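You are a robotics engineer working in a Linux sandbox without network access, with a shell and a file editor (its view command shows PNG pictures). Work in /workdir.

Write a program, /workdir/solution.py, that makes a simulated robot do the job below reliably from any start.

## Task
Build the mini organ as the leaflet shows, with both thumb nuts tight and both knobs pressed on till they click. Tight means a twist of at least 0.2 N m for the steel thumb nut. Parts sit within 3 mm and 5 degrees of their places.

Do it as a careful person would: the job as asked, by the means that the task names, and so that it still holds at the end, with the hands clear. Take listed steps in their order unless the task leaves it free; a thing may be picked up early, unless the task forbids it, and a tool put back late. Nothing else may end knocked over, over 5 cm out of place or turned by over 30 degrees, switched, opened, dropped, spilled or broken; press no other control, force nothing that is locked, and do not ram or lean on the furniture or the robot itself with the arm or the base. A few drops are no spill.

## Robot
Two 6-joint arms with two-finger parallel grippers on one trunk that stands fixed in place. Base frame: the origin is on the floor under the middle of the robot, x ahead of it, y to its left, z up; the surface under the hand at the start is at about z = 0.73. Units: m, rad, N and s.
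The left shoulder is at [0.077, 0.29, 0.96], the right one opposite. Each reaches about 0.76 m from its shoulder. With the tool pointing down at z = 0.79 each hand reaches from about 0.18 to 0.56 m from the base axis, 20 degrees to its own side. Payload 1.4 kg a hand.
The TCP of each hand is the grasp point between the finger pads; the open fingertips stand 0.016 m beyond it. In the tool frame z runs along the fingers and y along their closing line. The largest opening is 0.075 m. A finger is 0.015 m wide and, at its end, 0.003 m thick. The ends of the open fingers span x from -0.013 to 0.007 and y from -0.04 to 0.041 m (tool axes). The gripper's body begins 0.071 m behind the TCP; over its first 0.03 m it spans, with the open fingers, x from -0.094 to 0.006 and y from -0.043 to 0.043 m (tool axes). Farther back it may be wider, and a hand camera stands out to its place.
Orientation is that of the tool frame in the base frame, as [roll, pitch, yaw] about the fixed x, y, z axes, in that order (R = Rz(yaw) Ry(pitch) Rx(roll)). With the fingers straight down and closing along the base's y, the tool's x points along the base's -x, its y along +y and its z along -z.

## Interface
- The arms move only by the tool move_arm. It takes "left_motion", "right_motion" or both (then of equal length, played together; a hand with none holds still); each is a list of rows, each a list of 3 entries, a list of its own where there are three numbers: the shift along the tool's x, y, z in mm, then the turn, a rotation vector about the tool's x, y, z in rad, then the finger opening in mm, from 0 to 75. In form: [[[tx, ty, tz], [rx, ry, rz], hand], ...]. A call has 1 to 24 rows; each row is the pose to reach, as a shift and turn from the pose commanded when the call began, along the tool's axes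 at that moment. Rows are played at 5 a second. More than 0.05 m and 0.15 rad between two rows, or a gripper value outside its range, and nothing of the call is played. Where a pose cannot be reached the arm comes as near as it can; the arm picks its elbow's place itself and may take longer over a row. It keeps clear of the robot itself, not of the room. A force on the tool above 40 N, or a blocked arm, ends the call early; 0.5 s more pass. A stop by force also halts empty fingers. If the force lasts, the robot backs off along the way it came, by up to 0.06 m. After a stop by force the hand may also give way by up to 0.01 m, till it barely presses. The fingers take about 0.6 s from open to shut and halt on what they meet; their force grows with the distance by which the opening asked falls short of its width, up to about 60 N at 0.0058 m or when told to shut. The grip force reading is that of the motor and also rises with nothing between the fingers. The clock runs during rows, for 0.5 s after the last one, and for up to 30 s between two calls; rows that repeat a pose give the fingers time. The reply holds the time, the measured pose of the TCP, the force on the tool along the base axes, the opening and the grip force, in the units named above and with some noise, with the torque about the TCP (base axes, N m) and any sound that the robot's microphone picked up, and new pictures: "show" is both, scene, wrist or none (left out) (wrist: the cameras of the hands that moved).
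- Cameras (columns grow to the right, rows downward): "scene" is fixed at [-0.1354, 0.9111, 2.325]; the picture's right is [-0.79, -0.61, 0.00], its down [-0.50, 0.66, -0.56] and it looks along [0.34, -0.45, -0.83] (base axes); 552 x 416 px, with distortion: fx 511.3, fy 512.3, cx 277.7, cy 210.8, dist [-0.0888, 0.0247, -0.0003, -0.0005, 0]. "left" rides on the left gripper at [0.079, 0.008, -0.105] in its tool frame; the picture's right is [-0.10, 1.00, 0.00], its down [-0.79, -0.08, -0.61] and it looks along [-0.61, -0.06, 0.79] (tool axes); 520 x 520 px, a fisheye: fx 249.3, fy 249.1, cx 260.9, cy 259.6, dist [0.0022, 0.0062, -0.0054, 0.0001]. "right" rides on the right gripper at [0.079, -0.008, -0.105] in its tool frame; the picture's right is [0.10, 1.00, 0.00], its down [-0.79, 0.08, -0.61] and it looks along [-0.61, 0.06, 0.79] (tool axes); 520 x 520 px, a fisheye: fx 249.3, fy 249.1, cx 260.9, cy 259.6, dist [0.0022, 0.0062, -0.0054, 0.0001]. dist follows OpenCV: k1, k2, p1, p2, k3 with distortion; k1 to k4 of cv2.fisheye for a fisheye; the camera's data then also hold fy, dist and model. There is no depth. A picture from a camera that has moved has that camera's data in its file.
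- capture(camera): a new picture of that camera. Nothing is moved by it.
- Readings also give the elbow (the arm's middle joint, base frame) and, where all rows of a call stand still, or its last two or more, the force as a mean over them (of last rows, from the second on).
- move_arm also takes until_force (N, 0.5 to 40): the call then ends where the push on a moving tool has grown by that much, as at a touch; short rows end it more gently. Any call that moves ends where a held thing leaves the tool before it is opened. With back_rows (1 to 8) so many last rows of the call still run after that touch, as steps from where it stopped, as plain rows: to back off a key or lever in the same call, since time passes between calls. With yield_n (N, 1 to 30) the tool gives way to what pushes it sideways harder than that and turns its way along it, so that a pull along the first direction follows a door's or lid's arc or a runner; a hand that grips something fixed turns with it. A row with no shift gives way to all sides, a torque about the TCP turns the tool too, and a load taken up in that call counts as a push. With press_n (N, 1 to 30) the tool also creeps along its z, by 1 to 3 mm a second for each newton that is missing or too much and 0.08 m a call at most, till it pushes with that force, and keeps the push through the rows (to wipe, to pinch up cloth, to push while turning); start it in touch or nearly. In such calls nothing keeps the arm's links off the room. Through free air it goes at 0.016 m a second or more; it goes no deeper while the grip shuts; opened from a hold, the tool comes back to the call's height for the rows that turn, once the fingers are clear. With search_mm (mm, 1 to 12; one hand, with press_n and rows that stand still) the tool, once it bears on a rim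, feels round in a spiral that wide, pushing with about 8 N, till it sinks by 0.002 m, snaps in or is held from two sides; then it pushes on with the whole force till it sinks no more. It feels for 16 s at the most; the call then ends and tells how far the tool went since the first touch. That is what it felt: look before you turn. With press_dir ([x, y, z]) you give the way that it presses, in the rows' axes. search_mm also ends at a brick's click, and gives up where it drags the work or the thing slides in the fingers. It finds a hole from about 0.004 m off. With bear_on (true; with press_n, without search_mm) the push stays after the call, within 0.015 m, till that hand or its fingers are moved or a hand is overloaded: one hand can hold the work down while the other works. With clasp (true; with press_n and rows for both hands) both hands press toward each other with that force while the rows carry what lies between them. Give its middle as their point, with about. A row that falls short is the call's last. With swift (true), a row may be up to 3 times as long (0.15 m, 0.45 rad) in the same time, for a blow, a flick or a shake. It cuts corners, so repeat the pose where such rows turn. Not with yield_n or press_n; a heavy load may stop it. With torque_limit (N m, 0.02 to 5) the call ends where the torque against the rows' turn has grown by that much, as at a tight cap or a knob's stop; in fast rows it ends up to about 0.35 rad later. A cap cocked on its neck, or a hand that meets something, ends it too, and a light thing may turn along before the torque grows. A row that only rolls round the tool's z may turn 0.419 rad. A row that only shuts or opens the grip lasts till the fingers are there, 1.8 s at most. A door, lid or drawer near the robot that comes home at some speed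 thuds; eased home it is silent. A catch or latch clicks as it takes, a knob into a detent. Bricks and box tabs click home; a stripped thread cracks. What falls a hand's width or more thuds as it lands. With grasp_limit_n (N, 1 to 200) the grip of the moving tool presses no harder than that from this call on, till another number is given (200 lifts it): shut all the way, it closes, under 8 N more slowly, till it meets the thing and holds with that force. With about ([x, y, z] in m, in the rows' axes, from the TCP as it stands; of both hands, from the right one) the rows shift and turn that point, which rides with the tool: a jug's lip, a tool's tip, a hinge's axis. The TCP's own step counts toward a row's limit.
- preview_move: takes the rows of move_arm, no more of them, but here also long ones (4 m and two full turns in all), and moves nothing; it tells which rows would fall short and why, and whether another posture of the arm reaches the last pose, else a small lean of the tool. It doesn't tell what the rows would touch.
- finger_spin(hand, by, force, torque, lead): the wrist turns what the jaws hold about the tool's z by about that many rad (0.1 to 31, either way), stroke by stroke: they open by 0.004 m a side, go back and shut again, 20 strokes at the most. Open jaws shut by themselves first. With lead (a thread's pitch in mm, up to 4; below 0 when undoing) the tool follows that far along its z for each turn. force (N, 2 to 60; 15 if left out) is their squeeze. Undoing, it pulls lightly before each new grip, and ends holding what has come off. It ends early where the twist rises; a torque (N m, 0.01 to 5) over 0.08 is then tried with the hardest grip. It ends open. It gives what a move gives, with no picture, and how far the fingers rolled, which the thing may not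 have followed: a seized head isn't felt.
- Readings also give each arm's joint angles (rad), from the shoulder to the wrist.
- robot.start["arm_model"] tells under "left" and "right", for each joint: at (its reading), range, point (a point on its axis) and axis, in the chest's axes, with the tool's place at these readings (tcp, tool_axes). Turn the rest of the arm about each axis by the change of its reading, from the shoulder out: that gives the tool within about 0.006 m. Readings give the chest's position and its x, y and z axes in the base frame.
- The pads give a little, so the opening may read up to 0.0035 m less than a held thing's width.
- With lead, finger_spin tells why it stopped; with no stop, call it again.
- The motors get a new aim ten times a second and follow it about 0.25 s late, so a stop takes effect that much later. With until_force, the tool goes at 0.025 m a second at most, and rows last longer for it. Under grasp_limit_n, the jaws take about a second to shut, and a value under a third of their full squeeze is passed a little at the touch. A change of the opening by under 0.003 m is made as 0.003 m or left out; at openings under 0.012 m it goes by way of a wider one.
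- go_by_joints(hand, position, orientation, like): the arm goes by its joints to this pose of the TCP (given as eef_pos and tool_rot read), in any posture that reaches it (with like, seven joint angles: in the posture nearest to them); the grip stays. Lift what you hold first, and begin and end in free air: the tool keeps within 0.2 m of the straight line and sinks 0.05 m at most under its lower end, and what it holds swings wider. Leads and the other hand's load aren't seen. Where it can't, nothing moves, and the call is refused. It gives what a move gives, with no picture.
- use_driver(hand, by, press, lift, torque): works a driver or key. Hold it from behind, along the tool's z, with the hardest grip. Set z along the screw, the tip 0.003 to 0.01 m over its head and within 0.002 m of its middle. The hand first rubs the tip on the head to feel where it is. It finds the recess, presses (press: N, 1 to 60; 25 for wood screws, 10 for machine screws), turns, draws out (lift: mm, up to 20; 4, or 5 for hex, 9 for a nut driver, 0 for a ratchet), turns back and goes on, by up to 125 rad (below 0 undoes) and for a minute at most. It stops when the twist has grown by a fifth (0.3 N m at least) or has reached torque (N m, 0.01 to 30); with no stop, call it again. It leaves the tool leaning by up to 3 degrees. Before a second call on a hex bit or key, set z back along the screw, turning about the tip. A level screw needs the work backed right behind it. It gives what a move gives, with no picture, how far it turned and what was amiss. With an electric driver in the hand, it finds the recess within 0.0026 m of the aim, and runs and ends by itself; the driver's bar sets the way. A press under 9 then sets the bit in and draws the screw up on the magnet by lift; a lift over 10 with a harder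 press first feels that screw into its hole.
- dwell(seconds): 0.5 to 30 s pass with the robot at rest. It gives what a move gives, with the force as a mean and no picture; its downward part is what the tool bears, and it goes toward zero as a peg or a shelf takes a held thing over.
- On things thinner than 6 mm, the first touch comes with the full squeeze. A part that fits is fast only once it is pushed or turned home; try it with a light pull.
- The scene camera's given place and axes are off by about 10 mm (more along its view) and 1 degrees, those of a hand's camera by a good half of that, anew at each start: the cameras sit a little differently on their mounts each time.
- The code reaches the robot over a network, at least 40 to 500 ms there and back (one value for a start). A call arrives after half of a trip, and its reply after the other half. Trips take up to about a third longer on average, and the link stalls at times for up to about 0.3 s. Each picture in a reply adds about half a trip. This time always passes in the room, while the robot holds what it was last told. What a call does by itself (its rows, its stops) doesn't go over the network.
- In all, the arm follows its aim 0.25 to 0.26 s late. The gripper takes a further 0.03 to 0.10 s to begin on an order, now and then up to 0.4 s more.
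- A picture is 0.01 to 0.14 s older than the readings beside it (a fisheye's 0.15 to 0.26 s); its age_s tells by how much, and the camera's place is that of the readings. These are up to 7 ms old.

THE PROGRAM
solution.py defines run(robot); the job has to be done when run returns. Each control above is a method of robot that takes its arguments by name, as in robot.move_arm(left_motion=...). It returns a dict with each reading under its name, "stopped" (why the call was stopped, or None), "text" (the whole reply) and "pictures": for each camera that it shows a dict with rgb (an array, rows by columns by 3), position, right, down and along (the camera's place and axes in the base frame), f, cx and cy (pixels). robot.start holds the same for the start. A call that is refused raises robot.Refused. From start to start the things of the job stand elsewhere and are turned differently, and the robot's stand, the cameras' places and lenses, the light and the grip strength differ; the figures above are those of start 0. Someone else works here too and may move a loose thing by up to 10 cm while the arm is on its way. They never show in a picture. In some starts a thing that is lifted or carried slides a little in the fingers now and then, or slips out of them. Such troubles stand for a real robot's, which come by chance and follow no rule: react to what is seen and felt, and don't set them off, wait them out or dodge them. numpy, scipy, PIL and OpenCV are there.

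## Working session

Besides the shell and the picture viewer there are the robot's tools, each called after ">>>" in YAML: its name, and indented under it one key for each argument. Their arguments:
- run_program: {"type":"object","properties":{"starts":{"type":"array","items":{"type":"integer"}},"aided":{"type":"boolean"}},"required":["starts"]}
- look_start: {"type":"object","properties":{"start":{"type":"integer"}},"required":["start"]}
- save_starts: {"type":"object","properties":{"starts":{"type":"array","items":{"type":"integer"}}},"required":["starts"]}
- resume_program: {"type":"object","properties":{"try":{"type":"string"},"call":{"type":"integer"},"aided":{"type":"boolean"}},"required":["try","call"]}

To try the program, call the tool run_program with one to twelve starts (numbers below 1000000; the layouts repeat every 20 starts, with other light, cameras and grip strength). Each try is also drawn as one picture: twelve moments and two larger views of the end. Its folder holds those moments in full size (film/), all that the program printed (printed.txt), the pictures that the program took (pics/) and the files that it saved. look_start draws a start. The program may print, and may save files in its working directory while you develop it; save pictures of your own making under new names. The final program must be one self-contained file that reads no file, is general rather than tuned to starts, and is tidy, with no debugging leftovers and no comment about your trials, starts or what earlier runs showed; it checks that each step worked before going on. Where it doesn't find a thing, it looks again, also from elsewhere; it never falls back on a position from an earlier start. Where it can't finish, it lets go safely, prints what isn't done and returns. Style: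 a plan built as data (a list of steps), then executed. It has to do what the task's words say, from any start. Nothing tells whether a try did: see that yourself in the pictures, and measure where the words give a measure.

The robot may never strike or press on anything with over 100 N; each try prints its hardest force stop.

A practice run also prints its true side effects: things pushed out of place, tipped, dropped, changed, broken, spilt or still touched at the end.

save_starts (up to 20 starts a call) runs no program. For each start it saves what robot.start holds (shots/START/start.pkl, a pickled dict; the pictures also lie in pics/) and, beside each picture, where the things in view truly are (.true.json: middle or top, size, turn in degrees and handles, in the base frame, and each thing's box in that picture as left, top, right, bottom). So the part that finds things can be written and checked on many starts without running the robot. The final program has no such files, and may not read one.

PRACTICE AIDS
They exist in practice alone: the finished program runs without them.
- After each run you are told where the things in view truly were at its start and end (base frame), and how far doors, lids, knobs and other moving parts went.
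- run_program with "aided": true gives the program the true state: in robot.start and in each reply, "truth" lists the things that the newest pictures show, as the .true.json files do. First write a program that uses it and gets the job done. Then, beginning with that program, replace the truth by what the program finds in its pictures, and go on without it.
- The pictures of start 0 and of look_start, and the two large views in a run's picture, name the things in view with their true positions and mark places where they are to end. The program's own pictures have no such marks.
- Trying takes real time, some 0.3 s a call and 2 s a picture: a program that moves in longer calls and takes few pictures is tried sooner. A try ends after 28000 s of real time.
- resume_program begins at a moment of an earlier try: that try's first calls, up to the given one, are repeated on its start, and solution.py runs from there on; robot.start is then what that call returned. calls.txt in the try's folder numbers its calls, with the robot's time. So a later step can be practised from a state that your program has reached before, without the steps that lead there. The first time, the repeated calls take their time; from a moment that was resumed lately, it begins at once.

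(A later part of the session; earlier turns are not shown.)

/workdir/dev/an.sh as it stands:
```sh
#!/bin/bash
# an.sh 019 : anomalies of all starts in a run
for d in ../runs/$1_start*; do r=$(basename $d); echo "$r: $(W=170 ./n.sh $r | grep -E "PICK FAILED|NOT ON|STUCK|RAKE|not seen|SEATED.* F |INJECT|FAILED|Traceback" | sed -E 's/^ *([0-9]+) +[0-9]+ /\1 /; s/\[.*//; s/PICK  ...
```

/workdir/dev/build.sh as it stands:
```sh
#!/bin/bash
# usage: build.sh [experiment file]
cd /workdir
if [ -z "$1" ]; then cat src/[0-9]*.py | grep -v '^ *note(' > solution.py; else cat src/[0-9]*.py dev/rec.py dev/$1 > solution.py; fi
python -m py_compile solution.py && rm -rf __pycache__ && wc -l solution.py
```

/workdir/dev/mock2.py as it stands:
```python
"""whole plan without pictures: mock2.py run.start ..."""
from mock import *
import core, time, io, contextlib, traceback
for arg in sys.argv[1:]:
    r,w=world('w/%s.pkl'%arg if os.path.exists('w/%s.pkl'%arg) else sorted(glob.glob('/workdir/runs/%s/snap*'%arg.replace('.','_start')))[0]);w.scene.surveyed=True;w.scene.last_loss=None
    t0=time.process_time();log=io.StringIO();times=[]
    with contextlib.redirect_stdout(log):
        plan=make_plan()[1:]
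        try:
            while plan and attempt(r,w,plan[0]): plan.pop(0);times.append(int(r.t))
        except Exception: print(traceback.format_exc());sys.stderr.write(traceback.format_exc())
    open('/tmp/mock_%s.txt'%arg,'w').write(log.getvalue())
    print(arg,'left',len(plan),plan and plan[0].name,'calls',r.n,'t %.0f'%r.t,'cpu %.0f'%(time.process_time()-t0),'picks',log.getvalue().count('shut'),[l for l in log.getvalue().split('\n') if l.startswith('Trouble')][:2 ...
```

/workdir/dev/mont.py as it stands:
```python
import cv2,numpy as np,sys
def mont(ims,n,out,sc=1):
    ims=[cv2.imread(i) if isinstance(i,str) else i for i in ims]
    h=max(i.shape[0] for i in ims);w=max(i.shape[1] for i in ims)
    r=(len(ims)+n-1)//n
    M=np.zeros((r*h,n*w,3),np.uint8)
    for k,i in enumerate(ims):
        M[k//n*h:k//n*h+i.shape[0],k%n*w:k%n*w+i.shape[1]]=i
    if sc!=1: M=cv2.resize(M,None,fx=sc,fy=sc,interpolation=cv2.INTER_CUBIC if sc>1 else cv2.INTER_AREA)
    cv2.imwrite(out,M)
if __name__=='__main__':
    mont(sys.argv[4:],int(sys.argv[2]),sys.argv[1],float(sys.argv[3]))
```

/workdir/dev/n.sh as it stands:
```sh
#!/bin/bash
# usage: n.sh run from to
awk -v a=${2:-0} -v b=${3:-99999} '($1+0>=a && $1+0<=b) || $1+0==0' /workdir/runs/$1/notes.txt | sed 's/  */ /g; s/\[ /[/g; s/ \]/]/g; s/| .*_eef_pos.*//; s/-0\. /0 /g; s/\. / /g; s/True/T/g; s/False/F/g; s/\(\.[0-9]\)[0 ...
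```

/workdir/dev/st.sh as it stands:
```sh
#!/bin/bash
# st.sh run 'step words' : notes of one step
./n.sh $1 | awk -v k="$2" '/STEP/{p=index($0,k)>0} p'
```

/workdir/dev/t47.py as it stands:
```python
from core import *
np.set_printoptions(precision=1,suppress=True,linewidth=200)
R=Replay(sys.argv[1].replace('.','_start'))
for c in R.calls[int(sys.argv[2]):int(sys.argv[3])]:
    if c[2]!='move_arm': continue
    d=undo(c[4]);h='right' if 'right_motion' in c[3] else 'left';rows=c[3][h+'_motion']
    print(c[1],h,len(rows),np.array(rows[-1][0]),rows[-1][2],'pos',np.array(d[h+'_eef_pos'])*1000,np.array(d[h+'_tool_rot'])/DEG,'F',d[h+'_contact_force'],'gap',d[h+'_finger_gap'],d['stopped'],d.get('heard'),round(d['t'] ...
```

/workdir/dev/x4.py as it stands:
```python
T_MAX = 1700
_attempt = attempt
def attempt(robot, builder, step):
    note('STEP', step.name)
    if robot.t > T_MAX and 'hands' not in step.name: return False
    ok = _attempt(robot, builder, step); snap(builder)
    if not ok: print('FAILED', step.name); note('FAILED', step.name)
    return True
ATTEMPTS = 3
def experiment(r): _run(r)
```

```bash
cd /workdir/dev; (python mock2.py 019.116 2>&1 | tail -4) & (python mock2.py 019.102 2>&1 | tail -4); wait; ./build.sh x4.py
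```

```text
019.102 left 0 [] calls 396 t 1075 cpu 34 picks 27 []
019.116 left 0 [] calls 358 t 969 cpu 39 picks 24 []
2498 solution.py
```

>>> run_program:
  starts: [162,165,168,169,170,171,173,174,175,176,178,179]

```text
start 162: the program ran to its end; ended at 1268 s after 457 calls; force stops 0; side effects: none; picture: runs/021_start162/film.png
truly, at the start (base frame, m): mini organ case middle [0.535, 0.023, 0.769], turned -90.0 degrees; loose white key middle [0.585, 0.26, 0.746], turned -91.0 degrees; loose white key middle [0.409, 0.26, 0.746], turned -90.0 degrees; loose white key middle [0.585, 0.428, 0.746], turned -92.0 degrees; loose white key middle [0.409, 0.203, 0.746], turned -88.0 degrees; loose white key middle [0.585, 0.315, 0.746], turned -88.0 degrees; loose white key middle [0.585, 0.204, 0.746], turned -89.0 degrees; loose white key middle [0.416, 0.315, 0.746], turned 76.0 degrees; loose white key middle [0.585, 0.372, 0.746], turned -90.0 degrees; loose black key middle [0.386, -0.152, 0.751], turned -92.0 degrees; loose black key middle [0.386, -0.2, 0.751], turned -89.0 degrees; loose black key middle [0.4, -0.247, 0.751], turned -105.0 degrees; loose black key middle [0.408, -0.328, 0.751], turned -112.0 degrees; loose black key middle [0.364, -0.397, 0.751], turned -83.0 degrees; contact strip middle [0.383, 0.008, 0.742], turned -64.0 degrees; encoder circuit board middle [0.503, -0.222, 0.763], turned -90.0 degrees
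truly, at the end (base frame, m): mini organ case middle [0.414, -0.006, 0.769], turned -91.0 degrees; loose white key middle [0.4, 0.006, 0.764], turned -92.0 degrees; loose white key middle [0.401, 0.053, 0.764], turned -92.0 degrees; loose white key middle [0.398, -0.064, 0.764], turned -91.0 degrees; loose white key middle [0.402, 0.077, 0.764], turned -91.0 degrees; loose white key middle [0.399, -0.017, 0.764], turned -91.0 degrees; loose white key middle [0.398, -0.041, 0.764], turned -91.0 degrees; loose white key middle [0.401, 0.029, 0.764], turned -91.0 degrees; loose white key middle [0.398, -0.087, 0.764], turned -91.0 degrees; loose black key middle [0.425, 0.041, 0.769], turned -91.0 degrees; loose black key middle [0.423, -0.006, 0.769], turned -91.0 degrees; loose black key middle [0.425, 0.064, 0.769], turned -91.0 degrees; loose black key middle [0.422, -0.03, 0.769], turned -91.0 degrees; loose black key middle [0.422, -0.052, 0.769], turned -91.0 degrees; top cover middle [0.474, -0.007, 0.785], turned -91.0 degrees; steel thumb nut middle [0.472, -0.113, 0.798], turned -64.0 degrees
The organ is built.
calls 457 t 1267.5 cpu 110

start 165: the program ran to its end; ended at 1287 s after 467 calls; force stops 0; side effects: none; picture: runs/021_start165/film.png
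truly, at the start (base frame, m): mini organ case middle [0.391, 0.071, 0.769], turned -90.0 degrees; loose white key middle [0.443, 0.308, 0.746], turned -91.0 degrees; loose white key middle [0.267, 0.309, 0.746], turned -90.0 degrees; loose white key middle [0.444, 0.476, 0.746], turned -92.0 degrees; loose white key middle [0.266, 0.253, 0.746], turned -89.0 degrees; loose white key middle [0.443, 0.364, 0.746], turned -89.0 degrees; loose white key middle [0.442, 0.252, 0.746], turned -90.0 degrees; loose white key middle [0.267, 0.366, 0.746], turned -92.0 degrees; loose white key middle [0.444, 0.42, 0.746], turned -90.0 degrees; loose black key middle [0.24, -0.103, 0.751], turned -92.0 degrees; loose black key middle [0.255, -0.148, 0.751], turned -73.0 degrees; loose black key middle [0.24, -0.199, 0.751], turned -91.0 degrees; loose black key middle [0.239, -0.246, 0.751], turned -88.0 degrees; loose black key middle [0.241, -0.311, 0.751], turned -100.0 degrees; contact strip middle [0.236, 0.018, 0.742], turned -73.0 degrees; encoder circuit board middle [0.357, -0.173, 0.763], turned -90.0 degrees
truly, at the end (base frame, m): mini organ case middle [0.345, 0.068, 0.769], turned -91.0 degrees; loose white key middle [0.333, 0.15, 0.764], turned -91.0 degrees; loose white key middle [0.33, 0.033, 0.764], turned -91.0 degrees; loose white key middle [0.333, 0.103, 0.764], turned -91.0 degrees; loose white key middle [0.332, 0.08, 0.764], turned -91.0 degrees; loose white key middle [0.332, 0.057, 0.764], turned -91.0 degrees; loose white key middle [0.332, 0.127, 0.764], turned -91.0 degrees; loose white key middle [0.33, 0.01, 0.764], turned -91.0 degrees; loose white key middle [0.329, -0.014, 0.764], turned -91.0 degrees; loose black key middle [0.357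, 0.138, 0.769], turned -92.0 degrees; loose black key middle [0.355, 0.114, 0.769], turned -91.0 degrees; loose black key middle [0.355, 0.068, 0.769], turned -91.0 degrees; loose black key middle [0.354, 0.045, 0.769], turned -91.0 degrees; loose black key middle [0.354, 0.021, 0.769], turned -91.0 degrees; encoder circuit board middle [0.417, 0.067, 0.777], turned -91.0 degrees; top cover middle [0.405, 0.066, 0.785], turned -91.0 degrees
The organ is built.
calls 467 t 1286.5 cpu 124

start 168: the program ran to its end; ended at 1474 s after 520 calls; force stops 0; side effects: none; picture: runs/021_start168/film.png
truly, at the start (base frame, m): mini organ case middle [0.385, 0.073, 0.769], turned -90.0 degrees; loose white key middle [0.435, 0.31, 0.746], turned -91.0 degrees; loose white key middle [0.259, 0.31, 0.746], turned -90.0 degrees; loose white key middle [0.433, 0.485, 0.746], turned 66.0 degrees; loose white key middle [0.238, 0.237, 0.746], turned -98.0 degrees; loose white key middle [0.433, 0.366, 0.746], turned 83.0 degrees; loose white key middle [0.435, 0.254, 0.746], turned -89.0 degrees; loose white key middle [0.259, 0.366, 0.746], turned -92.0 degrees; loose white key middle [0.435, 0.422, 0.746], turned -90.0 degrees; loose black key middle [0.187, 0.114, 0.751], turned 21.0 degrees; loose black key middle [0.264, -0.137, 0.751], turned -130.0 degrees; loose black key middle [0.212, -0.297, 0.751], turned 91.0 degrees; loose black key middle [0.236, -0.246, 0.751], turned -88.0 degrees; loose black key middle [0.351, -0.296, 0.751], turned -100.0 degrees; contact strip middle [0.23, 0.073, 0.742], turned -90.0 degrees; encoder circuit board middle [0.345, -0.194, 0.763], turned 103.0 degrees
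truly, at the end (base frame, m): mini organ case middle [0.386, 0.073, 0.769], turned -91.0 degrees; loose white key middle [0.373, 0.155, 0.764], turned -90.0 degrees; loose white key middle [0.372, 0.061, 0.764], turned -91.0 degrees; loose white key middle [0.371, 0.015, 0.764], turned -91.0 degrees; loose white key middle [0.371, 0.085, 0.764], turned -90.0 degrees; loose white key middle [0.371, 0.038, 0.764], turned -90.0 degrees; loose white key middle [0.373, 0.131, 0.764], turned -90.0 degrees; loose white key middle [0.372, 0.108, 0.764], turned -90.0 degrees; loose white key middle [0.37, -0.008, 0.764], turned -91.0 degrees; loose black key middle [0.394, 0.026, 0.769], turned -91.0 degrees; loose black key middle [0.396, 0.12, 0.769], turned -90.0 degrees; loose black key middle [0.394, 0.05, 0.769], turned -90.0 degrees; loose black key middle [0.395, 0.073, 0.769], turned -91.0 degrees; loose black key middle [0.396, 0.143, 0.769], turned -91.0 degrees; top cover middle [0.446, 0.073, 0.785], turned -90.0 degrees; steel thumb nut middle [0.446, -0.034, 0.798], turned 62.0 degrees
Trouble with "put the E key on its pins": the E/B key has slipped out of the fingers
Trouble with "put black key 4 on its pins": the black key could not be taken up
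The organ is built.
calls 520 t 1473.7 cpu 213

start 169: the program ran to its end; ended at 1379 s after 464 calls; force stops 0; side effects: none; picture: runs/021_start169/film.png
truly, at the start (base frame, m): mini organ case middle [0.399, 0.069, 0.769], turned -90.0 degrees; loose white key middle [0.449, 0.306, 0.746], turned -91.0 degrees; loose white key middle [0.273, 0.306, 0.746], turned -90.0 degrees; loose white key middle [0.4, 0.479, 0.746], turned 70.0 degrees; loose white key middle [0.273, 0.249, 0.746], turned -88.0 degrees; loose white key middle [0.449, 0.362, 0.746], turned -88.0 degrees; loose white key middle [0.449, 0.25, 0.746], turned -89.0 degrees; loose white key middle [0.273, 0.362, 0.746], turned -91.0 degrees; loose white key middle [0.448, 0.418, 0.746], turned -90.0 degrees; loose black key middle [0.197, 0.091, 0.751], turned 179.0 degrees; loose black key middle [0.325, -0.346, 0.751], turned -85.0 degrees; loose black key middle [0.318, -0.252, 0.751], turned 1.0 degrees; loose black key middle [0.301, -0.132, 0.751], turned -28.0 degrees; loose black key middle [0.411, -0.228, 0.751], turned -7.0 degrees; contact strip middle [0.24, -0.009, 0.742], turned 94.0 degrees; encoder circuit board middle [0.368, -0.176, 0.763], turned -90.0 degrees
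truly, at the end (base frame, m): mini organ case middle [0.364, 0.067, 0.769], turned -91.0 degrees; loose white key middle [0.351, 0.149, 0.764], turned -91.0 degrees; loose white key middle [0.35, 0.032, 0.764], turned -91.0 degrees; loose white key middle [0.349, 0.009, 0.764], turned -91.0 degrees; loose white key middle [0.35, 0.079, 0.764], turned -91.0 degrees; loose white key middle [0.351, 0.056, 0.764], turned -91.0 degrees; loose white key middle [0.351, 0.126, 0.764], turned -91.0 degrees; loose white key middle [0.35, 0.102, 0.764], turned -91.0 degrees; loose white key middle [0.349, -0.014, 0.764], turned -91.0 degrees; loose black key middle [0.373, 0.02, 0.769], turned -91.0 degrees; loose black key middle [0.373, 0.044, 0.769], turned -91.0 degrees; loose black key middle [0.373, 0.067, 0.769], turned -91.0 degrees; loose black key middle [0.375, 0.138, 0.769], turned -91.0 degrees; loose black key middle [0.374, 0.114, 0.769], turned -91.0 degrees; encoder circuit board middle [0.436, 0.067, 0.777], turned -91.0 degrees; top cover middle [0.426, 0.067, 0.785], turned -91.0 degrees
Trouble with "put the cover on": the cover does not go on
The organ is built.
calls 464 t 1379.1 cpu 123

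start 170: the program ran to its end; ended at 1384 s after 502 calls; force stops 0; side effects: none; picture: runs/021_start170/film.png
truly, at the start (base frame, m): mini organ case middle [0.485, -0.027, 0.769], turned -90.0 degrees; loose white key middle [0.535, 0.21, 0.746], turned -91.0 degrees; loose white key middle [0.359, 0.21, 0.746], turned -90.0 degrees; loose white key middle [0.512, 0.412, 0.746], turned -100.0 degrees; loose white key middle [0.359, 0.153, 0.746], turned -88.0 degrees; loose white key middle [0.535, 0.265, 0.746], turned -88.0 degrees; loose white key middle [0.535, 0.154, 0.746], turned -89.0 degrees; loose white key middle [0.339, 0.423, 0.742], turned -92.0 degrees; loose white key middle [0.535, 0.322, 0.746], turned -90.0 degrees; loose black key middle [0.336, -0.202, 0.751], turned -92.0 degrees; loose black key middle [0.336, -0.25, 0.751], turned -89.0 degrees; loose black key middle [0.391, -0.437, 0.751], turned -87.0 degrees; loose black key middle [0.462, -0.348, 0.751], turned 103.0 degrees; loose black key middle [0.311, -0.341, 0.751], turned 3.0 degrees; contact strip middle [0.369, -0.077, 0.742], turned 91.0 degrees; encoder circuit board middle [0.46, -0.234, 0.763], turned -82.0 degrees
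truly, at the end (base frame, m): mini organ case middle [0.365, -0.012, 0.769], turned -90.0 degrees; loose white key middle [0.351, 0.0, 0.764], turned -90.0 degrees; loose white key middle [0.351, 0.046, 0.764], turned -90.0 degrees; loose white key middle [0.351, -0.07, 0.764], turned -90.0 degrees; loose white key middle [0.351, -0.024, 0.764], turned -90.0 degrees; loose white key middle [0.351, -0.047, 0.764], turned -90.0 degrees; loose white key middle [0.351, 0.023, 0.764], turned -90.0 degrees; loose white key middle [0.351, -0.093, 0.764], turned -90.0 degrees; loose black key middle [0.374, 0.058, 0.769], turned -90.0 degrees; loose black key middle [0.375, 0.035, 0.769], turned -90.0 degrees; loose black key middle [0.374, -0.036, 0.769], turned -90.0 degrees; loose black key middle [0.374, -0.058, 0.769], turned -90.0 degrees; loose black key middle [0.374, -0.012, 0.769], turned -90.0 degrees; encoder circuit board middle [0.437, -0.012, 0.777], turned 90.0 degrees; top cover middle [0.426, -0.012, 0.785], turned -90.0 degrees; steel thumb nut middle [0.426, 0.094, 0.798], turned -86.0 degrees
Trouble with "lay the contact strip in": the strip has slipped out of the fingers
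Trouble with "lay the contact strip in": no strip is to be seen
Trouble with "lay the contact strip in": no strip is to be seen
FAILED lay the contact strip in
The organ is built.
calls 502 t 1384.4 cpu 139

start 171: the program ran to its end; ended at 1291 s after 476 calls; force stops 0; side effects: none; picture: runs/021_start171/film.png
truly, at the start (base frame, m): mini organ case middle [0.385, 0.123, 0.769], turned -90.0 degrees; loose white key middle [0.435, 0.36, 0.746], turned -91.0 degrees; loose white key middle [0.259, 0.36, 0.746], turned -90.0 degrees; loose white key middle [0.435, 0.528, 0.746], turned -92.0 degrees; loose white key middle [0.259, 0.304, 0.746], turned -88.0 degrees; loose white key middle [0.435, 0.415, 0.746], turned -88.0 degrees; loose white key middle [0.435, 0.304, 0.746], turned -89.0 degrees; loose white key middle [0.259, 0.416, 0.746], turned -92.0 degrees; loose white key middle [0.435, 0.472, 0.746], turned -90.0 degrees; loose black key middle [0.222, 0.051, 0.751], turned 80.0 degrees; loose black key middle [0.236, -0.1, 0.751], turned -89.0 degrees; loose black key middle [0.236, -0.148, 0.751], turned -91.0 degrees; loose black key middle [0.227, -0.29, 0.751], turned -46.0 degrees; loose black key middle [0.32, -0.302, 0.751], turned -118.0 degrees; contact strip middle [0.219, 0.19, 0.742], turned -115.0 degrees; encoder circuit board middle [0.353, -0.122, 0.763], turned -90.0 degrees
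truly, at the end (base frame, m): mini organ case middle [0.357, 0.099, 0.769], turned -90.0 degrees; loose white key middle [0.344, 0.181, 0.764], turned -90.0 degrees; loose white key middle [0.343, 0.064, 0.764], turned -90.0 degrees; loose white key middle [0.343, 0.134, 0.764], turned -90.0 degrees; loose white key middle [0.343, 0.11, 0.764], turned -90.0 degrees; loose white key middle [0.343, 0.087, 0.764], turned -90.0 degrees; loose white key middle [0.344, 0.157, 0.764], turned -90.0 degrees; loose white key middle [0.344, 0.041, 0.764], turned -90.0 degrees; loose white key middle [0.343, 0.017, 0.764], turned -90.0 degrees; loose black key middle [0.367, 0.169, 0.769], turned -90.0 degrees; loose black key middle [0.367, 0.099, 0.769], turned -90.0 degrees; loose black key middle [0.366, 0.076, 0.769], turned -90.0 degrees; loose black key middle [0.367, 0.052, 0.769], turned -90.0 degrees; loose black key middle [0.367, 0.146, 0.769], turned -90.0 degrees; top cover middle [0.418, 0.099, 0.785], turned -90.0 degrees; steel thumb nut middle [0.418, -0.007, 0.798], turned -143.0 degrees
The organ is built.
calls 476 t 1291.4 cpu 120

start 173: the program ran to its end; ended at 1279 s after 419 calls; force stops 0; side effects: none; picture: runs/021_start173/film.png
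truly, at the start (base frame, m): mini organ case middle [0.435, 0.023, 0.769], turned -90.0 degrees; loose white key middle [0.485, 0.26, 0.746], turned -91.0 degrees; loose white key middle [0.297, 0.165, 0.746], turned 90.0 degrees; loose white key middle [0.545, 0.423, 0.746], turned -98.0 degrees; loose white key middle [0.309, 0.203, 0.746], turned -88.0 degrees; loose white key middle [0.485, 0.315, 0.746], turned -88.0 degrees; loose white key middle [0.485, 0.204, 0.746], turned -89.0 degrees; loose white key middle [0.271, 0.325, 0.746], turned 162.0 degrees; loose white key middle [0.485, 0.372, 0.746], turned -90.0 degrees; loose black key middle [0.33, -0.141, 0.751], turned -91.0 degrees; loose black key middle [0.286, -0.2, 0.751], turned -89.0 degrees; loose black key middle [0.316, -0.258, 0.751], turned -104.0 degrees; loose black key middle [0.331, -0.308, 0.751], turned -74.0 degrees; loose black key middle [0.267, -0.385, 0.751], turned -32.0 degrees; contact strip middle [0.28, 0.023, 0.742], turned -90.0 degrees; encoder circuit board middle [0.417, -0.183, 0.763], turned -93.0 degrees
truly, at the end (base frame, m): mini organ case middle [0.36, 0.007, 0.769], turned -90.0 degrees; loose white key middle [0.346, 0.089, 0.764], turned -90.0 degrees; loose white key middle [0.345, -0.027, 0.764], turned -90.0 degrees; loose white key middle [0.346, -0.051, 0.764], turned -90.0 degrees; loose white key middle [0.346, 0.02, 0.764], turned -90.0 degrees; loose white key middle [0.346, -0.004, 0.764], turned -91.0 degrees; loose white key middle [0.346, 0.066, 0.764], turned -91.0 degrees; loose white key middle [0.346, 0.043, 0.764], turned -90.0 degrees; loose white key middle [0.345, -0.074, 0.764], turned -90.0 degrees; loose black key middle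 [0.37, 0.078, 0.769], turned -91.0 degrees; loose black key middle [0.369, -0.039, 0.769], turned -91.0 degrees; loose black key middle [0.369, 0.054, 0.769], turned -91.0 degrees; loose black key middle [0.368, -0.015, 0.769], turned -91.0 degrees; loose black key middle [0.37, 0.008, 0.769], turned -91.0 degrees; contact strip middle [0.331, 0.008, 0.752], turned -90.0 degrees; encoder circuit board middle [0.432, 0.007, 0.777], turned -90.0 degrees
The organ is built.
calls 419 t 1279.2 cpu 94

start 174: the program ran to its end; ended at 1243 s after 434 calls; force stops 0; side effects: none; picture: runs/021_start174/film.png
truly, at the start (base frame, m): mini organ case middle [0.385, -0.027, 0.769], turned -90.0 degrees; loose white key middle [0.435, 0.21, 0.746], turned -91.0 degrees; loose white key middle [0.259, 0.21, 0.746], turned -90.0 degrees; loose white key middle [0.462, 0.421, 0.742], turned -87.0 degrees; loose white key middle [0.259, 0.154, 0.746], turned -88.0 degrees; loose white key middle [0.435, 0.265, 0.746], turned -88.0 degrees; loose white key middle [0.435, 0.154, 0.746], turned -89.0 degrees; loose white key middle [0.281, 0.289, 0.746], turned -64.0 degrees; loose white key middle [0.498, 0.335, 0.746], turned 89.0 degrees; loose black key middle [0.236, -0.202, 0.751], turned -92.0 degrees; loose black key middle [0.236, -0.25, 0.751], turned -89.0 degrees; loose black key middle [0.236, -0.298, 0.751], turned -91.0 degrees; loose black key middle [0.31, -0.428, 0.751], turned -11.0 degrees; loose black key middle [0.215, -0.425, 0.751], turned 38.0 degrees; contact strip middle [0.231, -0.089, 0.742], turned -110.0 degrees; encoder circuit board middle [0.353, -0.272, 0.763], turned -90.0 degrees
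truly, at the end (base frame, m): mini organ case middle [0.349, -0.004, 0.769], turned -91.0 degrees; loose white key middle [0.337, 0.078, 0.764], turned -91.0 degrees; loose white key middle [0.335, -0.039, 0.764], turned -91.0 degrees; loose white key middle [0.334, -0.063, 0.764], turned -91.0 degrees; loose white key middle [0.335, 0.007, 0.764], turned -91.0 degrees; loose white key middle [0.335, -0.015, 0.764], turned -91.0 degrees; loose white key middle [0.337, 0.055, 0.764], turned -91.0 degrees; loose white key middle [0.336, 0.031, 0.764], turned -91.0 degrees; loose white key middle [0.334, -0.086, 0.764], turned -91.0 degrees; loose black key middle [0.359, 0.042, 0.769], turned -91.0 degrees; loose black key middle [0.358, -0.004, 0.769], turned -91.0 degrees; loose black key middle [0.358, -0.028, 0.769], turned -91.0 degrees; loose black key middle [0.36, 0.065, 0.769], turned -91.0 degrees; loose black key middle [0.357, -0.051, 0.769], turned -91.0 degrees; top cover middle [0.41, -0.006, 0.785], turned -91.0 degrees; steel thumb nut middle [0.412, 0.1, 0.798], turned 100.0 degrees
The organ is built.
calls 434 t 1242.5 cpu 110

start 175: the program ran to its end; ended at 1242 s after 479 calls; force stops 0; side effects: none; picture: runs/021_start175/film.png
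truly, at the start (base frame, m): mini organ case middle [0.535, 0.073, 0.769], turned -90.0 degrees; loose white key middle [0.585, 0.31, 0.746], turned -91.0 degrees; loose white key middle [0.382, 0.303, 0.746], turned -88.0 degrees; loose white key middle [0.577, 0.458, 0.746], turned -88.0 degrees; loose white key middle [0.409, 0.253, 0.746], turned -88.0 degrees; loose white key middle [0.585, 0.365, 0.746], turned -88.0 degrees; loose white key middle [0.585, 0.254, 0.746], turned -89.0 degrees; loose white key middle [0.409, 0.366, 0.746], turned -92.0 degrees; loose white key middle [0.572, 0.409, 0.746], turned -85.0 degrees; loose black key middle [0.412, 0.035, 0.751], turned -6.0 degrees; loose black key middle [0.386, -0.15, 0.751], turned -89.0 degrees; loose black key middle [0.386, -0.198, 0.751], turned -91.0 degrees; loose black key middle [0.386, -0.246, 0.751], turned -88.0 degrees; loose black key middle [0.383, -0.327, 0.751], turned -66.0 degrees; contact strip middle [0.38, 0.073, 0.742], turned -90.0 degrees; encoder circuit board middle [0.511, -0.164, 0.763], turned -100.0 degrees
truly, at the end (base frame, m): mini organ case middle [0.413, -0.003, 0.769], turned -91.0 degrees; loose white key middle [0.399, 0.009, 0.764], turned -91.0 degrees; loose white key middle [0.4, 0.056, 0.764], turned -91.0 degrees; loose white key middle [0.397, -0.061, 0.764], turned -91.0 degrees; loose white key middle [0.4, 0.079, 0.764], turned -91.0 degrees; loose white key middle [0.398, -0.038, 0.764], turned -91.0 degrees; loose white key middle [0.398, -0.014, 0.764], turned -91.0 degrees; loose white key middle [0.4, 0.032, 0.764], turned -91.0 degrees; loose white key middle [0.397, -0.084, 0.764], turned -91.0 degrees; loose black key middle [0.423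, 0.067, 0.769], turned -91.0 degrees; loose black key middle [0.423, 0.044, 0.769], turned -91.0 degrees; loose black key middle [0.422, -0.003, 0.769], turned -91.0 degrees; loose black key middle [0.422, -0.026, 0.769], turned -91.0 degrees; loose black key middle [0.421, -0.05, 0.769], turned -91.0 degrees; contact strip middle [0.384, -0.002, 0.752], turned -91.0 degrees; encoder circuit board middle [0.485, -0.004, 0.777], turned -91.0 degrees
The organ is built.
calls 479 t 1242.2 cpu 99

start 176: the program ran to its end; ended at 1145 s after 422 calls; force stops 0; side effects: none; picture: runs/021_start176/film.png
truly, at the start (base frame, m): mini organ case middle [0.397, -0.021, 0.769], turned -90.0 degrees; loose white key middle [0.449, 0.216, 0.746], turned -91.0 degrees; loose white key middle [0.273, 0.217, 0.746], turned -90.0 degrees; loose white key middle [0.45, 0.384, 0.746], turned -92.0 degrees; loose white key middle [0.273, 0.16, 0.746], turned -89.0 degrees; loose white key middle [0.449, 0.271, 0.746], turned -89.0 degrees; loose white key middle [0.449, 0.159, 0.746], turned -90.0 degrees; loose white key middle [0.273, 0.273, 0.746], turned -92.0 degrees; loose white key middle [0.45, 0.327, 0.746], turned -90.0 degrees; loose black key middle [0.27, -0.178, 0.751], turned 99.0 degrees; loose black key middle [0.247, -0.243, 0.751], turned -89.0 degrees; loose black key middle [0.246, -0.378, 0.751], turned -105.0 degrees; loose black key middle [0.257, -0.449, 0.751], turned -124.0 degrees; loose black key middle [0.389, -0.412, 0.751], turned -1.0 degrees; contact strip middle [0.224, -0.044, 0.742], turned -81.0 degrees; encoder circuit board middle [0.325, -0.311, 0.763], turned -94.0 degrees
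truly, at the end (base frame, m): mini organ case middle [0.368, -0.005, 0.769], turned -90.0 degrees; loose white key middle [0.354, 0.077, 0.764], turned -90.0 degrees; loose white key middle [0.355, -0.039, 0.764], turned -90.0 degrees; loose white key middle [0.354, 0.03, 0.764], turned -90.0 degrees; loose white key middle [0.354, 0.007, 0.764], turned -90.0 degrees; loose white key middle [0.354, -0.016, 0.764], turned -90.0 degrees; loose white key middle [0.354, 0.054, 0.764], turned -90.0 degrees; loose white key middle [0.354, -0.063, 0.764], turned -90.0 degrees; loose white key middle [0.354, -0.086, 0.764], turned -90.0 degrees; loose black key middle [0.377, 0.042, 0.769], turned -90.0 degrees; loose black key middle [0.377, -0.028, 0.769], turned -90.0 degrees; loose black key middle [0.378, -0.051, 0.769], turned -90.0 degrees; loose black key middle [0.377, -0.005, 0.769], turned -90.0 degrees; loose black key middle [0.377, 0.066, 0.769], turned -90.0 degrees; contact strip middle [0.339, -0.006, 0.752], turned -90.0 degrees; encoder circuit board middle [0.44, -0.004, 0.777], turned -90.0 degrees
Trouble with "put black key 2 on its pins": the black key has slipped out of the fingers
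The organ is built.
calls 422 t 1144.6 cpu 122

start 178: the program ran to its end; ended at 1380 s after 502 calls; force stops 0; side effects: none; picture: runs/021_start178/film.png
truly, at the start (base frame, m): mini organ case middle [0.535, 0.073, 0.769], turned -90.0 degrees; loose white key middle [0.585, 0.31, 0.746], turned -91.0 degrees; loose white key middle [0.427, 0.538, 0.74], turned 4.0 degrees; loose white key middle [0.585, 0.478, 0.746], turned -92.0 degrees; loose white key middle [0.409, 0.253, 0.746], turned -88.0 degrees; loose white key middle [0.585, 0.365, 0.746], turned -88.0 degrees; loose white key middle [0.585, 0.254, 0.746], turned -89.0 degrees; loose white key middle [0.384, 0.358, 0.746], turned 93.0 degrees; loose white key middle [0.585, 0.422, 0.746], turned -90.0 degrees; loose black key middle [0.371, -0.08, 0.751], turned -130.0 degrees; loose black key middle [0.386, -0.15, 0.751], turned -89.0 degrees; loose black key middle [0.385, -0.207, 0.751], turned 56.0 degrees; loose black key middle [0.403, -0.346, 0.751], turned -113.0 degrees; loose black key middle [0.386, -0.294, 0.751], turned -90.0 degrees; contact strip middle [0.38, 0.073, 0.742], turned -90.0 degrees; encoder circuit board middle [0.503, -0.172, 0.763], turned -90.0 degrees
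truly, at the end (base frame, m): mini organ case middle [0.413, 0.008, 0.769], turned -91.0 degrees; loose white key middle [0.399, 0.019, 0.764], turned -91.0 degrees; loose white key middle [0.399, -0.026, 0.764], turned -91.0 degrees; loose white key middle [0.398, -0.05, 0.764], turned -91.0 degrees; loose white key middle [0.401, 0.089, 0.764], turned -91.0 degrees; loose white key middle [0.399, -0.003, 0.764], turned -91.0 degrees; loose white key middle [0.4, 0.067, 0.764], turned -91.0 degrees; loose white key middle [0.4, 0.043, 0.764], turned -91.0 degrees; loose white key middle [0.398, -0.074, 0.764], turned -91.0 degrees; loose black key middle [0.424, 0.077, 0.769], turned -91.0 degrees; loose black key middle [0.423, 0.054, 0.769], turned -92.0 degrees; loose black key middle [0.421, -0.038, 0.769], turned -91.0 degrees; loose black key middle [0.422, -0.015, 0.769], turned -91.0 degrees; loose black key middle [0.422, 0.008, 0.769], turned -91.0 degrees; contact strip middle [0.385, 0.01, 0.752], turned -91.0 degrees; encoder circuit board middle [0.486, 0.006, 0.777], turned -91.0 degrees
Trouble with "lay the board in": the board has slipped out of the fingers
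Trouble with "put the A key on its pins": the D/G/A key has slipped out of the fingers
The organ is built.
calls 502 t 1380.3 cpu 129

start 179: the program ran to its end; ended at 1341 s after 482 calls; force stops 0; side effects: none; picture: runs/021_start179/film.png
truly, at the start (base frame, m): mini organ case middle [0.487, 0.026, 0.769], turned -91.0 degrees; loose white key middle [0.54, 0.262, 0.746], turned -92.0 degrees; loose white key middle [0.364, 0.265, 0.746], turned -91.0 degrees; loose white key middle [0.62, 0.43, 0.746], turned 97.0 degrees; loose white key middle [0.363, 0.208, 0.746], turned -89.0 degrees; loose white key middle [0.541, 0.317, 0.746], turned -89.0 degrees; loose white key middle [0.539, 0.206, 0.746], turned -90.0 degrees; loose white key middle [0.363, 0.331, 0.746], turned 93.0 degrees; loose white key middle [0.676, 0.324, 0.738], turned -28.0 degrees; loose black key middle [0.273, 0.015, 0.751], turned 171.0 degrees; loose black key middle [0.379, -0.28, 0.751], turned -82.0 degrees; loose black key middle [0.305, -0.195, 0.751], turned 116.0 degrees; loose black key middle [0.426, -0.406, 0.751], turned -87.0 degrees; loose black key middle [0.347, -0.366, 0.751], turned 162.0 degrees; contact strip middle [0.332, 0.028, 0.742], turned -91.0 degrees; encoder circuit board middle [0.451, -0.219, 0.763], turned -91.0 degrees
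truly, at the end (base frame, m): mini organ case middle [0.362, 0.011, 0.769], turned -92.0 degrees; loose white key middle [0.348, 0.023, 0.764], turned -92.0 degrees; loose white key middle [0.349, 0.07, 0.764], turned -92.0 degrees; loose white key middle [0.346, -0.047, 0.764], turned -92.0 degrees; loose white key middle [0.35, 0.093, 0.764], turned -92.0 degrees; loose white key middle [0.347, 0.0, 0.764], turned -92.0 degrees; loose white key middle [0.346, -0.023, 0.764], turned -92.0 degrees; loose white key middle [0.348, 0.046, 0.764], turned -92.0 degrees; loose white key middle [0.345, -0.07, 0.764], turned -91.0 degrees; loose black key middle [0.374, 0.081, 0.769], turned -92.0 degrees; loose black key middle [0.372, 0.057, 0.769], turned -92.0 degrees; loose black key middle [0.369, -0.036, 0.769], turned -92.0 degrees; loose black key middle [0.371, 0.011, 0.769], turned -92.0 degrees; loose black key middle [0.37, -0.012, 0.769], turned -92.0 degrees; top cover middle [0.422, 0.01, 0.785], turned -92.0 degrees; steel thumb nut middle [0.426, 0.115, 0.798], turned 43.0 degrees
The organ is built.
calls 482 t 1341.0 cpu 116
```

```bash
cd /workdir/dev; cp -r ../src ../src_021; W=500 ./an.sh 021; W=150 ./st.sh 021_start170 "contact strip" | grep -v search | head -60
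```

```text
021_start162: 76 PF C/F key;214 NOT ON black key ;258 RAKE ;
021_start165: 120 PF E/B key;228 NOT ON black key ;
021_start168: 118 PF E/B key;126 STUCK the E/B key slip;242 PF black key;244 PF black key;247 PF black key;249 PF black key;252 PF black key;254 PF black key;257 PF black key;259 PF black key;273 PF black key;274 STUCK the black key could not be taken up;
021_start169: 168 NOT ON high C key ;263 NOT ON cover ;268 NOT ON cover ;275 NOT ON cover ;280 NOT ON cover ;281 STUCK the cover does not go on;
021_start170: 80 STUCK the strip slip;115 STUCK no strip is to be seen;139 STUCK no strip is to be seen;139 FAILED lay the contact strip in;328 PF cover;
021_start171: 
021_start173: 
021_start174: 
021_start175: 248 NOT ON black key ;
021_start176: 174 STUCK the black key slip;
021_start178: 52 STUCK the board slip;166 STUCK the D/G/A key slip;
021_start179: 89 PF C/F key;
 73 223 STEP lay the contact strip in
 73 223 PLAN ('strip', [396.0, 316.0], 'left', 'cost 0.0', [0.0, 0.0, 1.0], 'pitch 5', F)
 75 232 things + [] - ['E/B key']
 75 232 pick strip T moved [0.1 0 0 0 0 -0.] miss [1.8 0.1 -1.]
 76 234 pick strip T moved [0.1 0 0.1 0 0 -0.] miss [-0.5 0.3 0.7]
 78 238 shut [0 0.5 0.5 0.2 -0.2 -0.1] gap 13.2 of 13.8 14.4
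 80 248 STOP move_arm stopped in row 22 (left hand): the held thing left the tool; the commanded pose is now the measured one t: 248.5 
 80 248 STUCK the strip has slipped out of the fingers
 93 299 things + ['E/B key'] - []
 93 299 verify E/B key [513.2 414.3]
115 378 STUCK no strip is to be seen
139 464 STUCK no strip is to be seen
139 464 FAILED lay the contact strip in
```

```bash
cd /workdir/dev; python t47.py 021.170 78 84;  python v.py -s 1.1 -n 3 -r 021.170:76,80,82,83,84,85
```

```text
78 left 1 [0. 0. 0.] 0.0 pos [394.5 316.2 754.2] [-178.4    5.1 -137.5] F [-0.7, 0.5, 2.2] gap 0.0132 None None 238.1
79 left 22 [ 133.1  -88.9 -123. ] 0.0 pos [344.2 156.3 865.9] [-178.8    5.5  155. ] F [0.0, 0.0, -0.4] gap 0.0132 None None 243.1
80 left 22 [ -55.  -163.7   77.6] 0.0 pos [330.7 -19.7 796.6] [-179.7    6.7   87.9] F [0.6, -0.8, 0.2] gap 0.0 stopped in row 22 (left hand): the held thing left the tool; the commanded pose is now the measured one None 248.5
81 left 1 [0. 0. 0.] 6.0 pos [330.5 -19.8 796.5] [-179.6    6.7   87.9] F [-0.1, 0.4, -0.3] gap 0.006 None None 249.5
82 left 8 [ -7.7   2.3 -73. ] 6.0 pos [332.1 -17.1 864.9] [-179.5    6.5   88. ] F [0.3, 0.3, -0.8] gap 0.006 None None 251.7
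83 left 23 [ 410.7  -77.2 -119.6] 6.0 pos [271.  405.8 938.2] [ 180.    10.1 -164.8] F [0.0, -0.5, -0.4] gap 0.006 None None 256.9
```

View /workdir/dev/v/a.png

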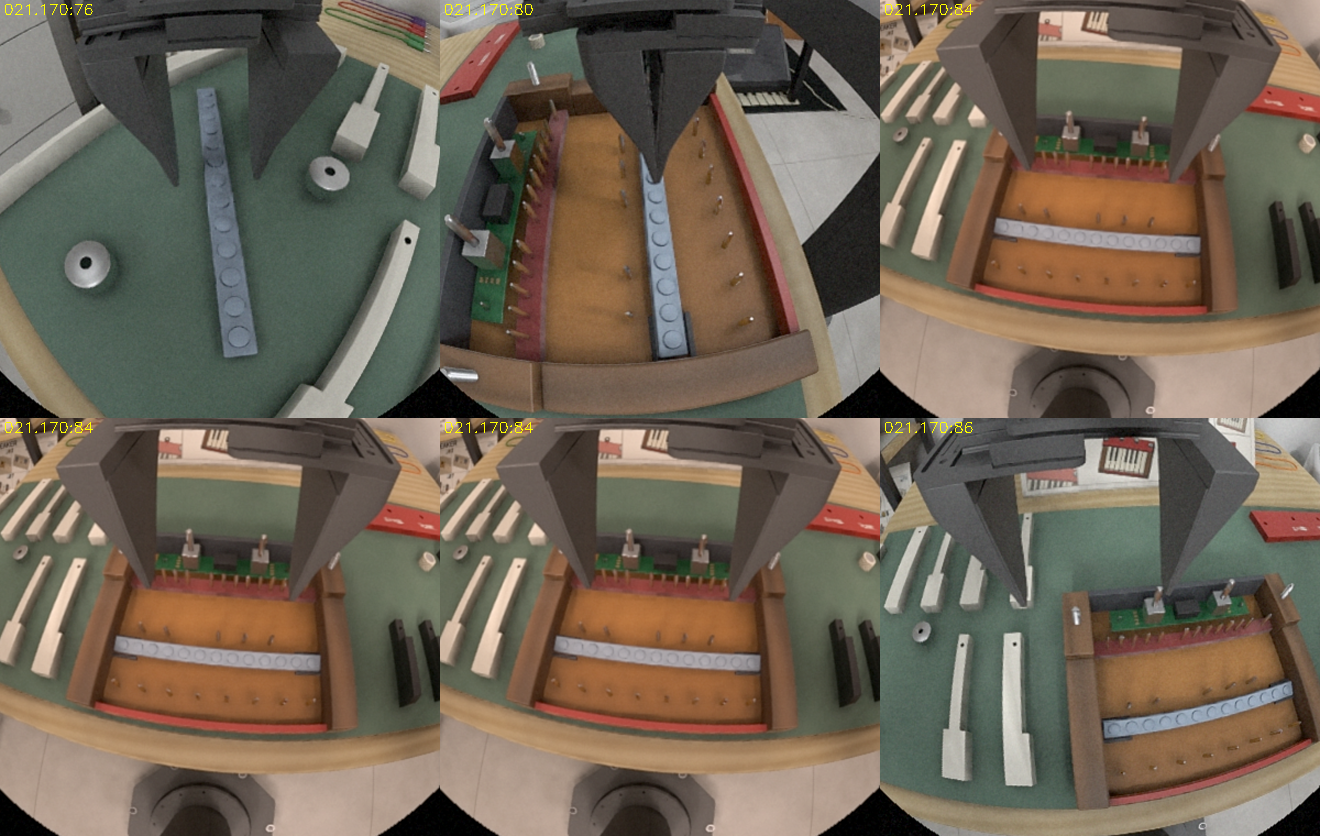

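```bash
cd /workdir/dev; cat sl.py; python sl.py | grep 021_; for r in ../runs/0*_start*; do [ -f $r/calls.txt ] && grep -l "left the tool" $r/calls.txt; done | wc -l; ls -d ../runs/* | wc -l
```

```text
from core import *
import subprocess
for path in sorted(glob.glob('/workdir/runs/0[12][0-9]_start*')):
    run=os.path.basename(path)
    if not os.path.exists(path+'/notes.txt') or 'held thing left' not in open(path+'/notes.txt').read(): continue
    R=records(run);last=None
    for i,r in enumerate(R):
        if r[0]=='look': last=r
        if r[0]=='call' and 'held thing left' in str(r[4].get('stopped')):
            name='left' if 'left_motion' in r[3] else 'right'
            prev=[q for q in R[:i] if q[0]=='call' and q[2]=='move_arm'][-1];p0=np.array(prev[4][name+'_eef_pos'])*1000;p1=np.array(r[4][name+'_eef_pos'])*1000
            k,P,_=min(last[4]['things'],key=lambda t:length((t[1]-last[4]['tool'])[:2,3])+100*(t[0]=='case'))
            old=[q[:2,3] for kk,q,_ in last[4]['things'] if q is not P]
            new=next(([(kk,(q[:2,3]-P[:2,3]).round().tolist()) for kk,q,_ in x[4]['things'] if k.split(' on ')[0] in kk and min(length(q[:2,3]-o) for o in old)>8] for x in R[i:i+40] if x[0]=='look' and any(k.split(' on ')[0] in kk and min(length(q[:2,3]-o) for o in old)>8 for kk,q,_ in x[4]['things'])),None)
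            print(run,r[1],k,P[:2,3].round(),r[4]['stopped'][11:18],'of',len(r[3][name+'_motion']),'dt %.1f'%(r[4]['t']-prev[4]['t']),'moved',(p1-p0).round(),'->',new)
021_start168 126 E/B key [288. 276.] row 8 ( of 18 dt 2.1 moved [  0.  -0. 116.] -> [('E/B key', [-0.0, 1.0])]
021_start170 80 strip [396. 316.] row 22  of 22 dt 5.4 moved [ -14. -176.  -69.] -> None
021_start176 174 black key [ 272. -180.] row 8 ( of 21 dt 2.0 moved [  2.  -2. 112.] -> [('black key', [1.0, -5.0])]
021_start178 52 board [ 503. -171.] row 6 ( of 7 dt 1.5 moved [  1.   2. -53.] -> [('board', [-115.0, 165.0])]
021_start178 166 D/G/A key on its left side [424. 541.] row 11  of 19 dt 2.7 moved [  63. -174.   10.] -> [('D/G/A key on its left side', [186.0, -259.0])]
021_start178 403 nut [ 412. -154.] row 7 ( of 7 dt 1.8 moved [ -0.  -2. -41.] -> [('nut', [-17.0, -25.0])]
0
132
```

```bash
cd /workdir/dev; W=150 ./n.sh 021_start168 238 290 | grep -v search | head -50; W=150 ./n.sh 021_start169 254 300 | grep -v search | head -50
```

```text
 0 0 STEP find the parts
239 665 SEATED black key T [0.3 -1.2 0.5 0.8 0.5 -0.1]
239 665 STEP put black key 4 on its pins
239 665 PLAN ('black key', [216.0, -297.0], 'right', 'cost 2.9', [0.0, 0.0, 20.0], 'pitch -30', [240.0, -248.0])
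241 677 pick black key T moved [0 0 0 0 0 0.] miss [-2.7 0.8 -1.8]
242 679 things + ['black key'] - ['black key']
242 679 pick black key F moved [0 0 0 0 0 0.] miss [1 0.5 0.5]
242 679 PICK FAILED black key
243 682 PLAN ('black key', [217.0, -298.0], 'right', 'cost 2.9', [0.0, 0.0, 20.0], 'pitch -30', [240.0, -248.0])
244 689 things + ['black key'] - ['black key']
244 689 pick black key F moved [0.1 0 0 0 0 -0.2] miss [-0.9 -0.6 -0.]
244 689 PICK FAILED black key
245 692 PLAN ('black key', [216.0, -298.0], 'right', 'cost 2.9', [0.0, 0.0, 20.0], 'pitch -30', [240.0, -248.0])
246 699 pick black key T moved [0 0.1 0.1 0 0 0.1] miss [-1 0.1 -0.8]
247 701 things + ['black key'] - ['black key']
247 701 pick black key F moved [-0.1 0 0.1 -0.2 0 0.1] miss [1.1 -0.1 -0.2]
247 701 PICK FAILED black key
248 704 PLAN ('black key', [217.0, -297.0], 'right', 'cost 2.9', [0.0, 0.0, 20.0], 'pitch -30', [240.0, -248.0])
249 711 things + ['black key'] - ['black key']
249 711 pick black key F moved [0 -0.1 0 0 0 0.] miss [0.7 0.3 -0.1]
249 711 PICK FAILED black key
250 714 PLAN ('black key', [216.0, -297.0], 'right', 'cost 2.9', [0.0, 0.0, 20.0], 'pitch -30', [240.0, -248.0])
251 721 pick black key T moved [0 0.4 0.1 0.1 0 0.] miss [0.1 0.3 0.3]
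252 724 things + ['black key'] - ['black key']
252 724 pick black key F moved [-0.1 0.5 0.1 0.4 0 -0.1] miss [-0.6 -0.7 0.8]
252 724 PICK FAILED black key
253 726 PLAN ('black key', [217.0, -297.0], 'right', 'cost 2.9', [0.0, 0.0, 20.0], 'pitch -30', [240.0, -248.0])
254 734 things + ['black key'] - ['black key']
254 734 pick black key F moved [0 0.1 0 0.1 0 -0.1] miss [-0.4 0.2 -1.1]
254 734 PICK FAILED black key
255 736 PLAN ('black key', [216.0, -297.0], 'right', 'cost 2.9', [0.0, 0.0, 20.0], 'pitch -30', [240.0, -248.0])
256 743 pick black key T moved [0 0.1 0 0 0 0.] miss [-0.7 0.3 -0.6]
257 746 things + ['black key'] - ['black key']
257 746 pick black key F moved [0 0.1 0 -0.2 0 0.1] miss [2 0.3 1.5]
257 746 PICK FAILED black key
258 748 PLAN ('black key', [217.0, -297.0], 'right', 'cost 2.9', [0.0, 0.0, 20.0], 'pitch -30', [240.0, -248.0])
259 755 things + ['black key'] - ['black key']
259 755 pick black key F moved [-0.1 0 0 0 0 -0.] miss [-0.4 0.3 -0.9]
259 755 PICK FAILED black key
260 758 PLAN ('black key', [216.0, -298.0], 'right', 'cost 2.9', [0.0, 0.0, 20.0], 'pitch -30', [240.0, -248.0])
261 765 pick black key T moved [-0.1 -0.1 0 0 0 -0.] miss [0 -0.1 -0.2]
262 767 pick black key T moved [-0.1 -0.1 0.1 0.1 0 -0.1] miss [2.9 -0.4 1.8]
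264 770 shut [-2.8 0.1 -2.3 0 -0.5 -0.5] gap 9.6 of 10.3 56.2
267 779 carry TT [-3.9 0.1 0.7 0 0.4 -0.]
270 784 PLAN ('black key', [240.0, -248.0], 'right', 'cost 0.2', [0.0, 0.0, 18.0], 'pitch 5', F)
271 791 STOP move_arm None t: 791.0 
273 792 pick black key T moved [0.3 0.1 0 0 0 0.] miss [-33.2 5.1 51.1]
273 792 PICK FAILED black key
274 794 STUCK the black key could not be taken up
274 794 PLAN ('black key', [240.0, -248.0], 'right', 'cost 3.2', [0.0, 0.0, 20.0], 'pitch 30', F)
 0 0 STEP find the parts
254 747 pick cover T moved [0 0 0 0 0 0.] miss [-0.8 1.3 0.9]
256 751 shut [-0.3 -1 -0.5 0.1 -0.1 -0.5] gap 57.2 of 58.5 55.7
258 757 carry TF [0.5 0.4 0.9 0.3 -0.8 0.4] at [-2 -1.9 46.6 -0.4 -0.4 0.3]
259 759 carry TF [0.5 0.4 1 0.3 -0.9 0.4] at [-1.5 0 25.4 -0.2 0.5 0.1]
260 761 carry TF [0.5 0.4 1 0.3 -1 0.4] at [0.3 0.5 25 0 -0.1 -0.2]
261 763 carry TF [0.5 0.4 1 0.3 -1 0.4] at [3.2 0.7 24.4 0.4 -0.9 -0.]
261 763 RUB cover [3.2 0.7 25.2 3.1 0.7 23.7]
263 771 carry TF [0.5 0.4 1 0.3 -1 0.4] at [5.8 2 24.6 0.5 -0.9 0.1]
263 771 NOT ON cover [5.7 2 25.6 6 2 23.6]
265 775 carry TF [0.5 0.4 1 0.3 -1 0.4] at [0.3 -0.9 28.3 0 0 0.2]
266 777 carry TF [0.5 0.4 1 0.2 -1 0.4] at [2.9 0.5 24 0.2 -0.8 -0.]
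266 777 RUB cover [3 0.5 24.3 2.9 0.5 23.6]
268 784 carry TF [0.5 0.4 1 0.2 -1 0.4] at [3.2 1.7 24.8 0.3 -0.8 -0.1]
268 784 NOT ON cover [3.5 1.7 25.4 2.9 1.7 24.1]
270 788 carry TF [0.5 0.4 1 0.2 -1.1 0.4] at [-1.2 -0.2 29.5 -0.1 -0.2 -0.3]
271 790 carry TF [0.5 0.4 1 0.2 -1.1 0.4] at [-0.8 2.8 27.4 0.4 -0.1 0.1]
272 792 carry TF [0.5 0.4 1 0.2 -1.1 0.4] at [-1.4 2 25.2 0.2 0 0.1]
273 794 carry TF [0.5 0.4 1 0.2 -1.1 0.4] at [1.5 1.7 24.4 0.2 -1 -0.2]
273 794 RUB cover [2 1.7 24.8 1.1 1.7 24.]
275 802 carry TF [0.5 0.4 1 0.2 -1 0.4] at [4.2 3.4 24.7 0.5 -1.4 0.]
275 802 NOT ON cover [4.1 3.4 25.7 4.2 3.4 23.7]
277 805 carry TF [0.5 0.4 1 0.2 -1 0.4] at [2.1 -1 27.8 -0.2 -0.4 0.1]
278 807 carry TF [0.5 0.4 1 0.2 -1 0.4] at [4.8 0 24.2 0.3 -0.6 0.1]
278 807 RUB cover [4.7 0 24.7 4.9 0 23.7]
280 815 carry TF [0.5 0.4 1 0.2 -1 0.4] at [4.1 -0.5 24.6 0.2 -0.7 -0.]
280 815 NOT ON cover [4.1 -0.5 25 4 -0.5 24.2]
281 817 STUCK the cover does not go on
284 828 carry TT [0.6 0.3 1 0.1 -1.3 0.3] at [-37.3 -214.7 4.3 0 -0.8 -90.2]
287 835 PLAN ('cover', [384.0, -152.0], 'right', 'cost 1.3', [0.0, 0.0, 4.0], 'pitch 20', F)
288 838 pick cover T moved [0 0 0 0 -0.1 0.] miss [-0.6 -0.1 0.7]
289 840 pick cover T moved [0 0.1 0 0 -0.1 -0.] miss [-0.3 0.6 0.2]
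291 844 shut [0 -0.8 0.3 -0.1 0 0.4] gap 57.2 of 58.5 55.7
293 851 carry TF [0.3 0 0.3 0 0 -0.2] at [0.8 -3.5 49.4 -0.5 0.3 -0.4]
294 854 carry TF [0.3 0 0.3 0 0 -0.2] at [0.3 -0.1 26.5 -0.3 0 -0.]
295 856 carry TF [0.3 0 0.4 0 0 -0.2] at [0.3 0.2 15.5 0.1 0.1 0.1]
296 858 carry TF [0.3 0 0.3 0 0.1 -0.2] at [0.6 0.5 3.9 0.3 0.1 0.]
298 862 SEATED cover T [0.2 0.1 0.3 0.3 -0.2 -0.2]
298 862 STEP screw the left thumb nut tight
298 862 PLAN ('nut', [238.0, 412.0], 'left', 'cost 0.0', [0.0, 0.0, 4.0], 'pitch 0', F)
300 873 pick nut T moved [0 0 0 0 0 -0.] miss [-1.2 -0.1 1.]
```

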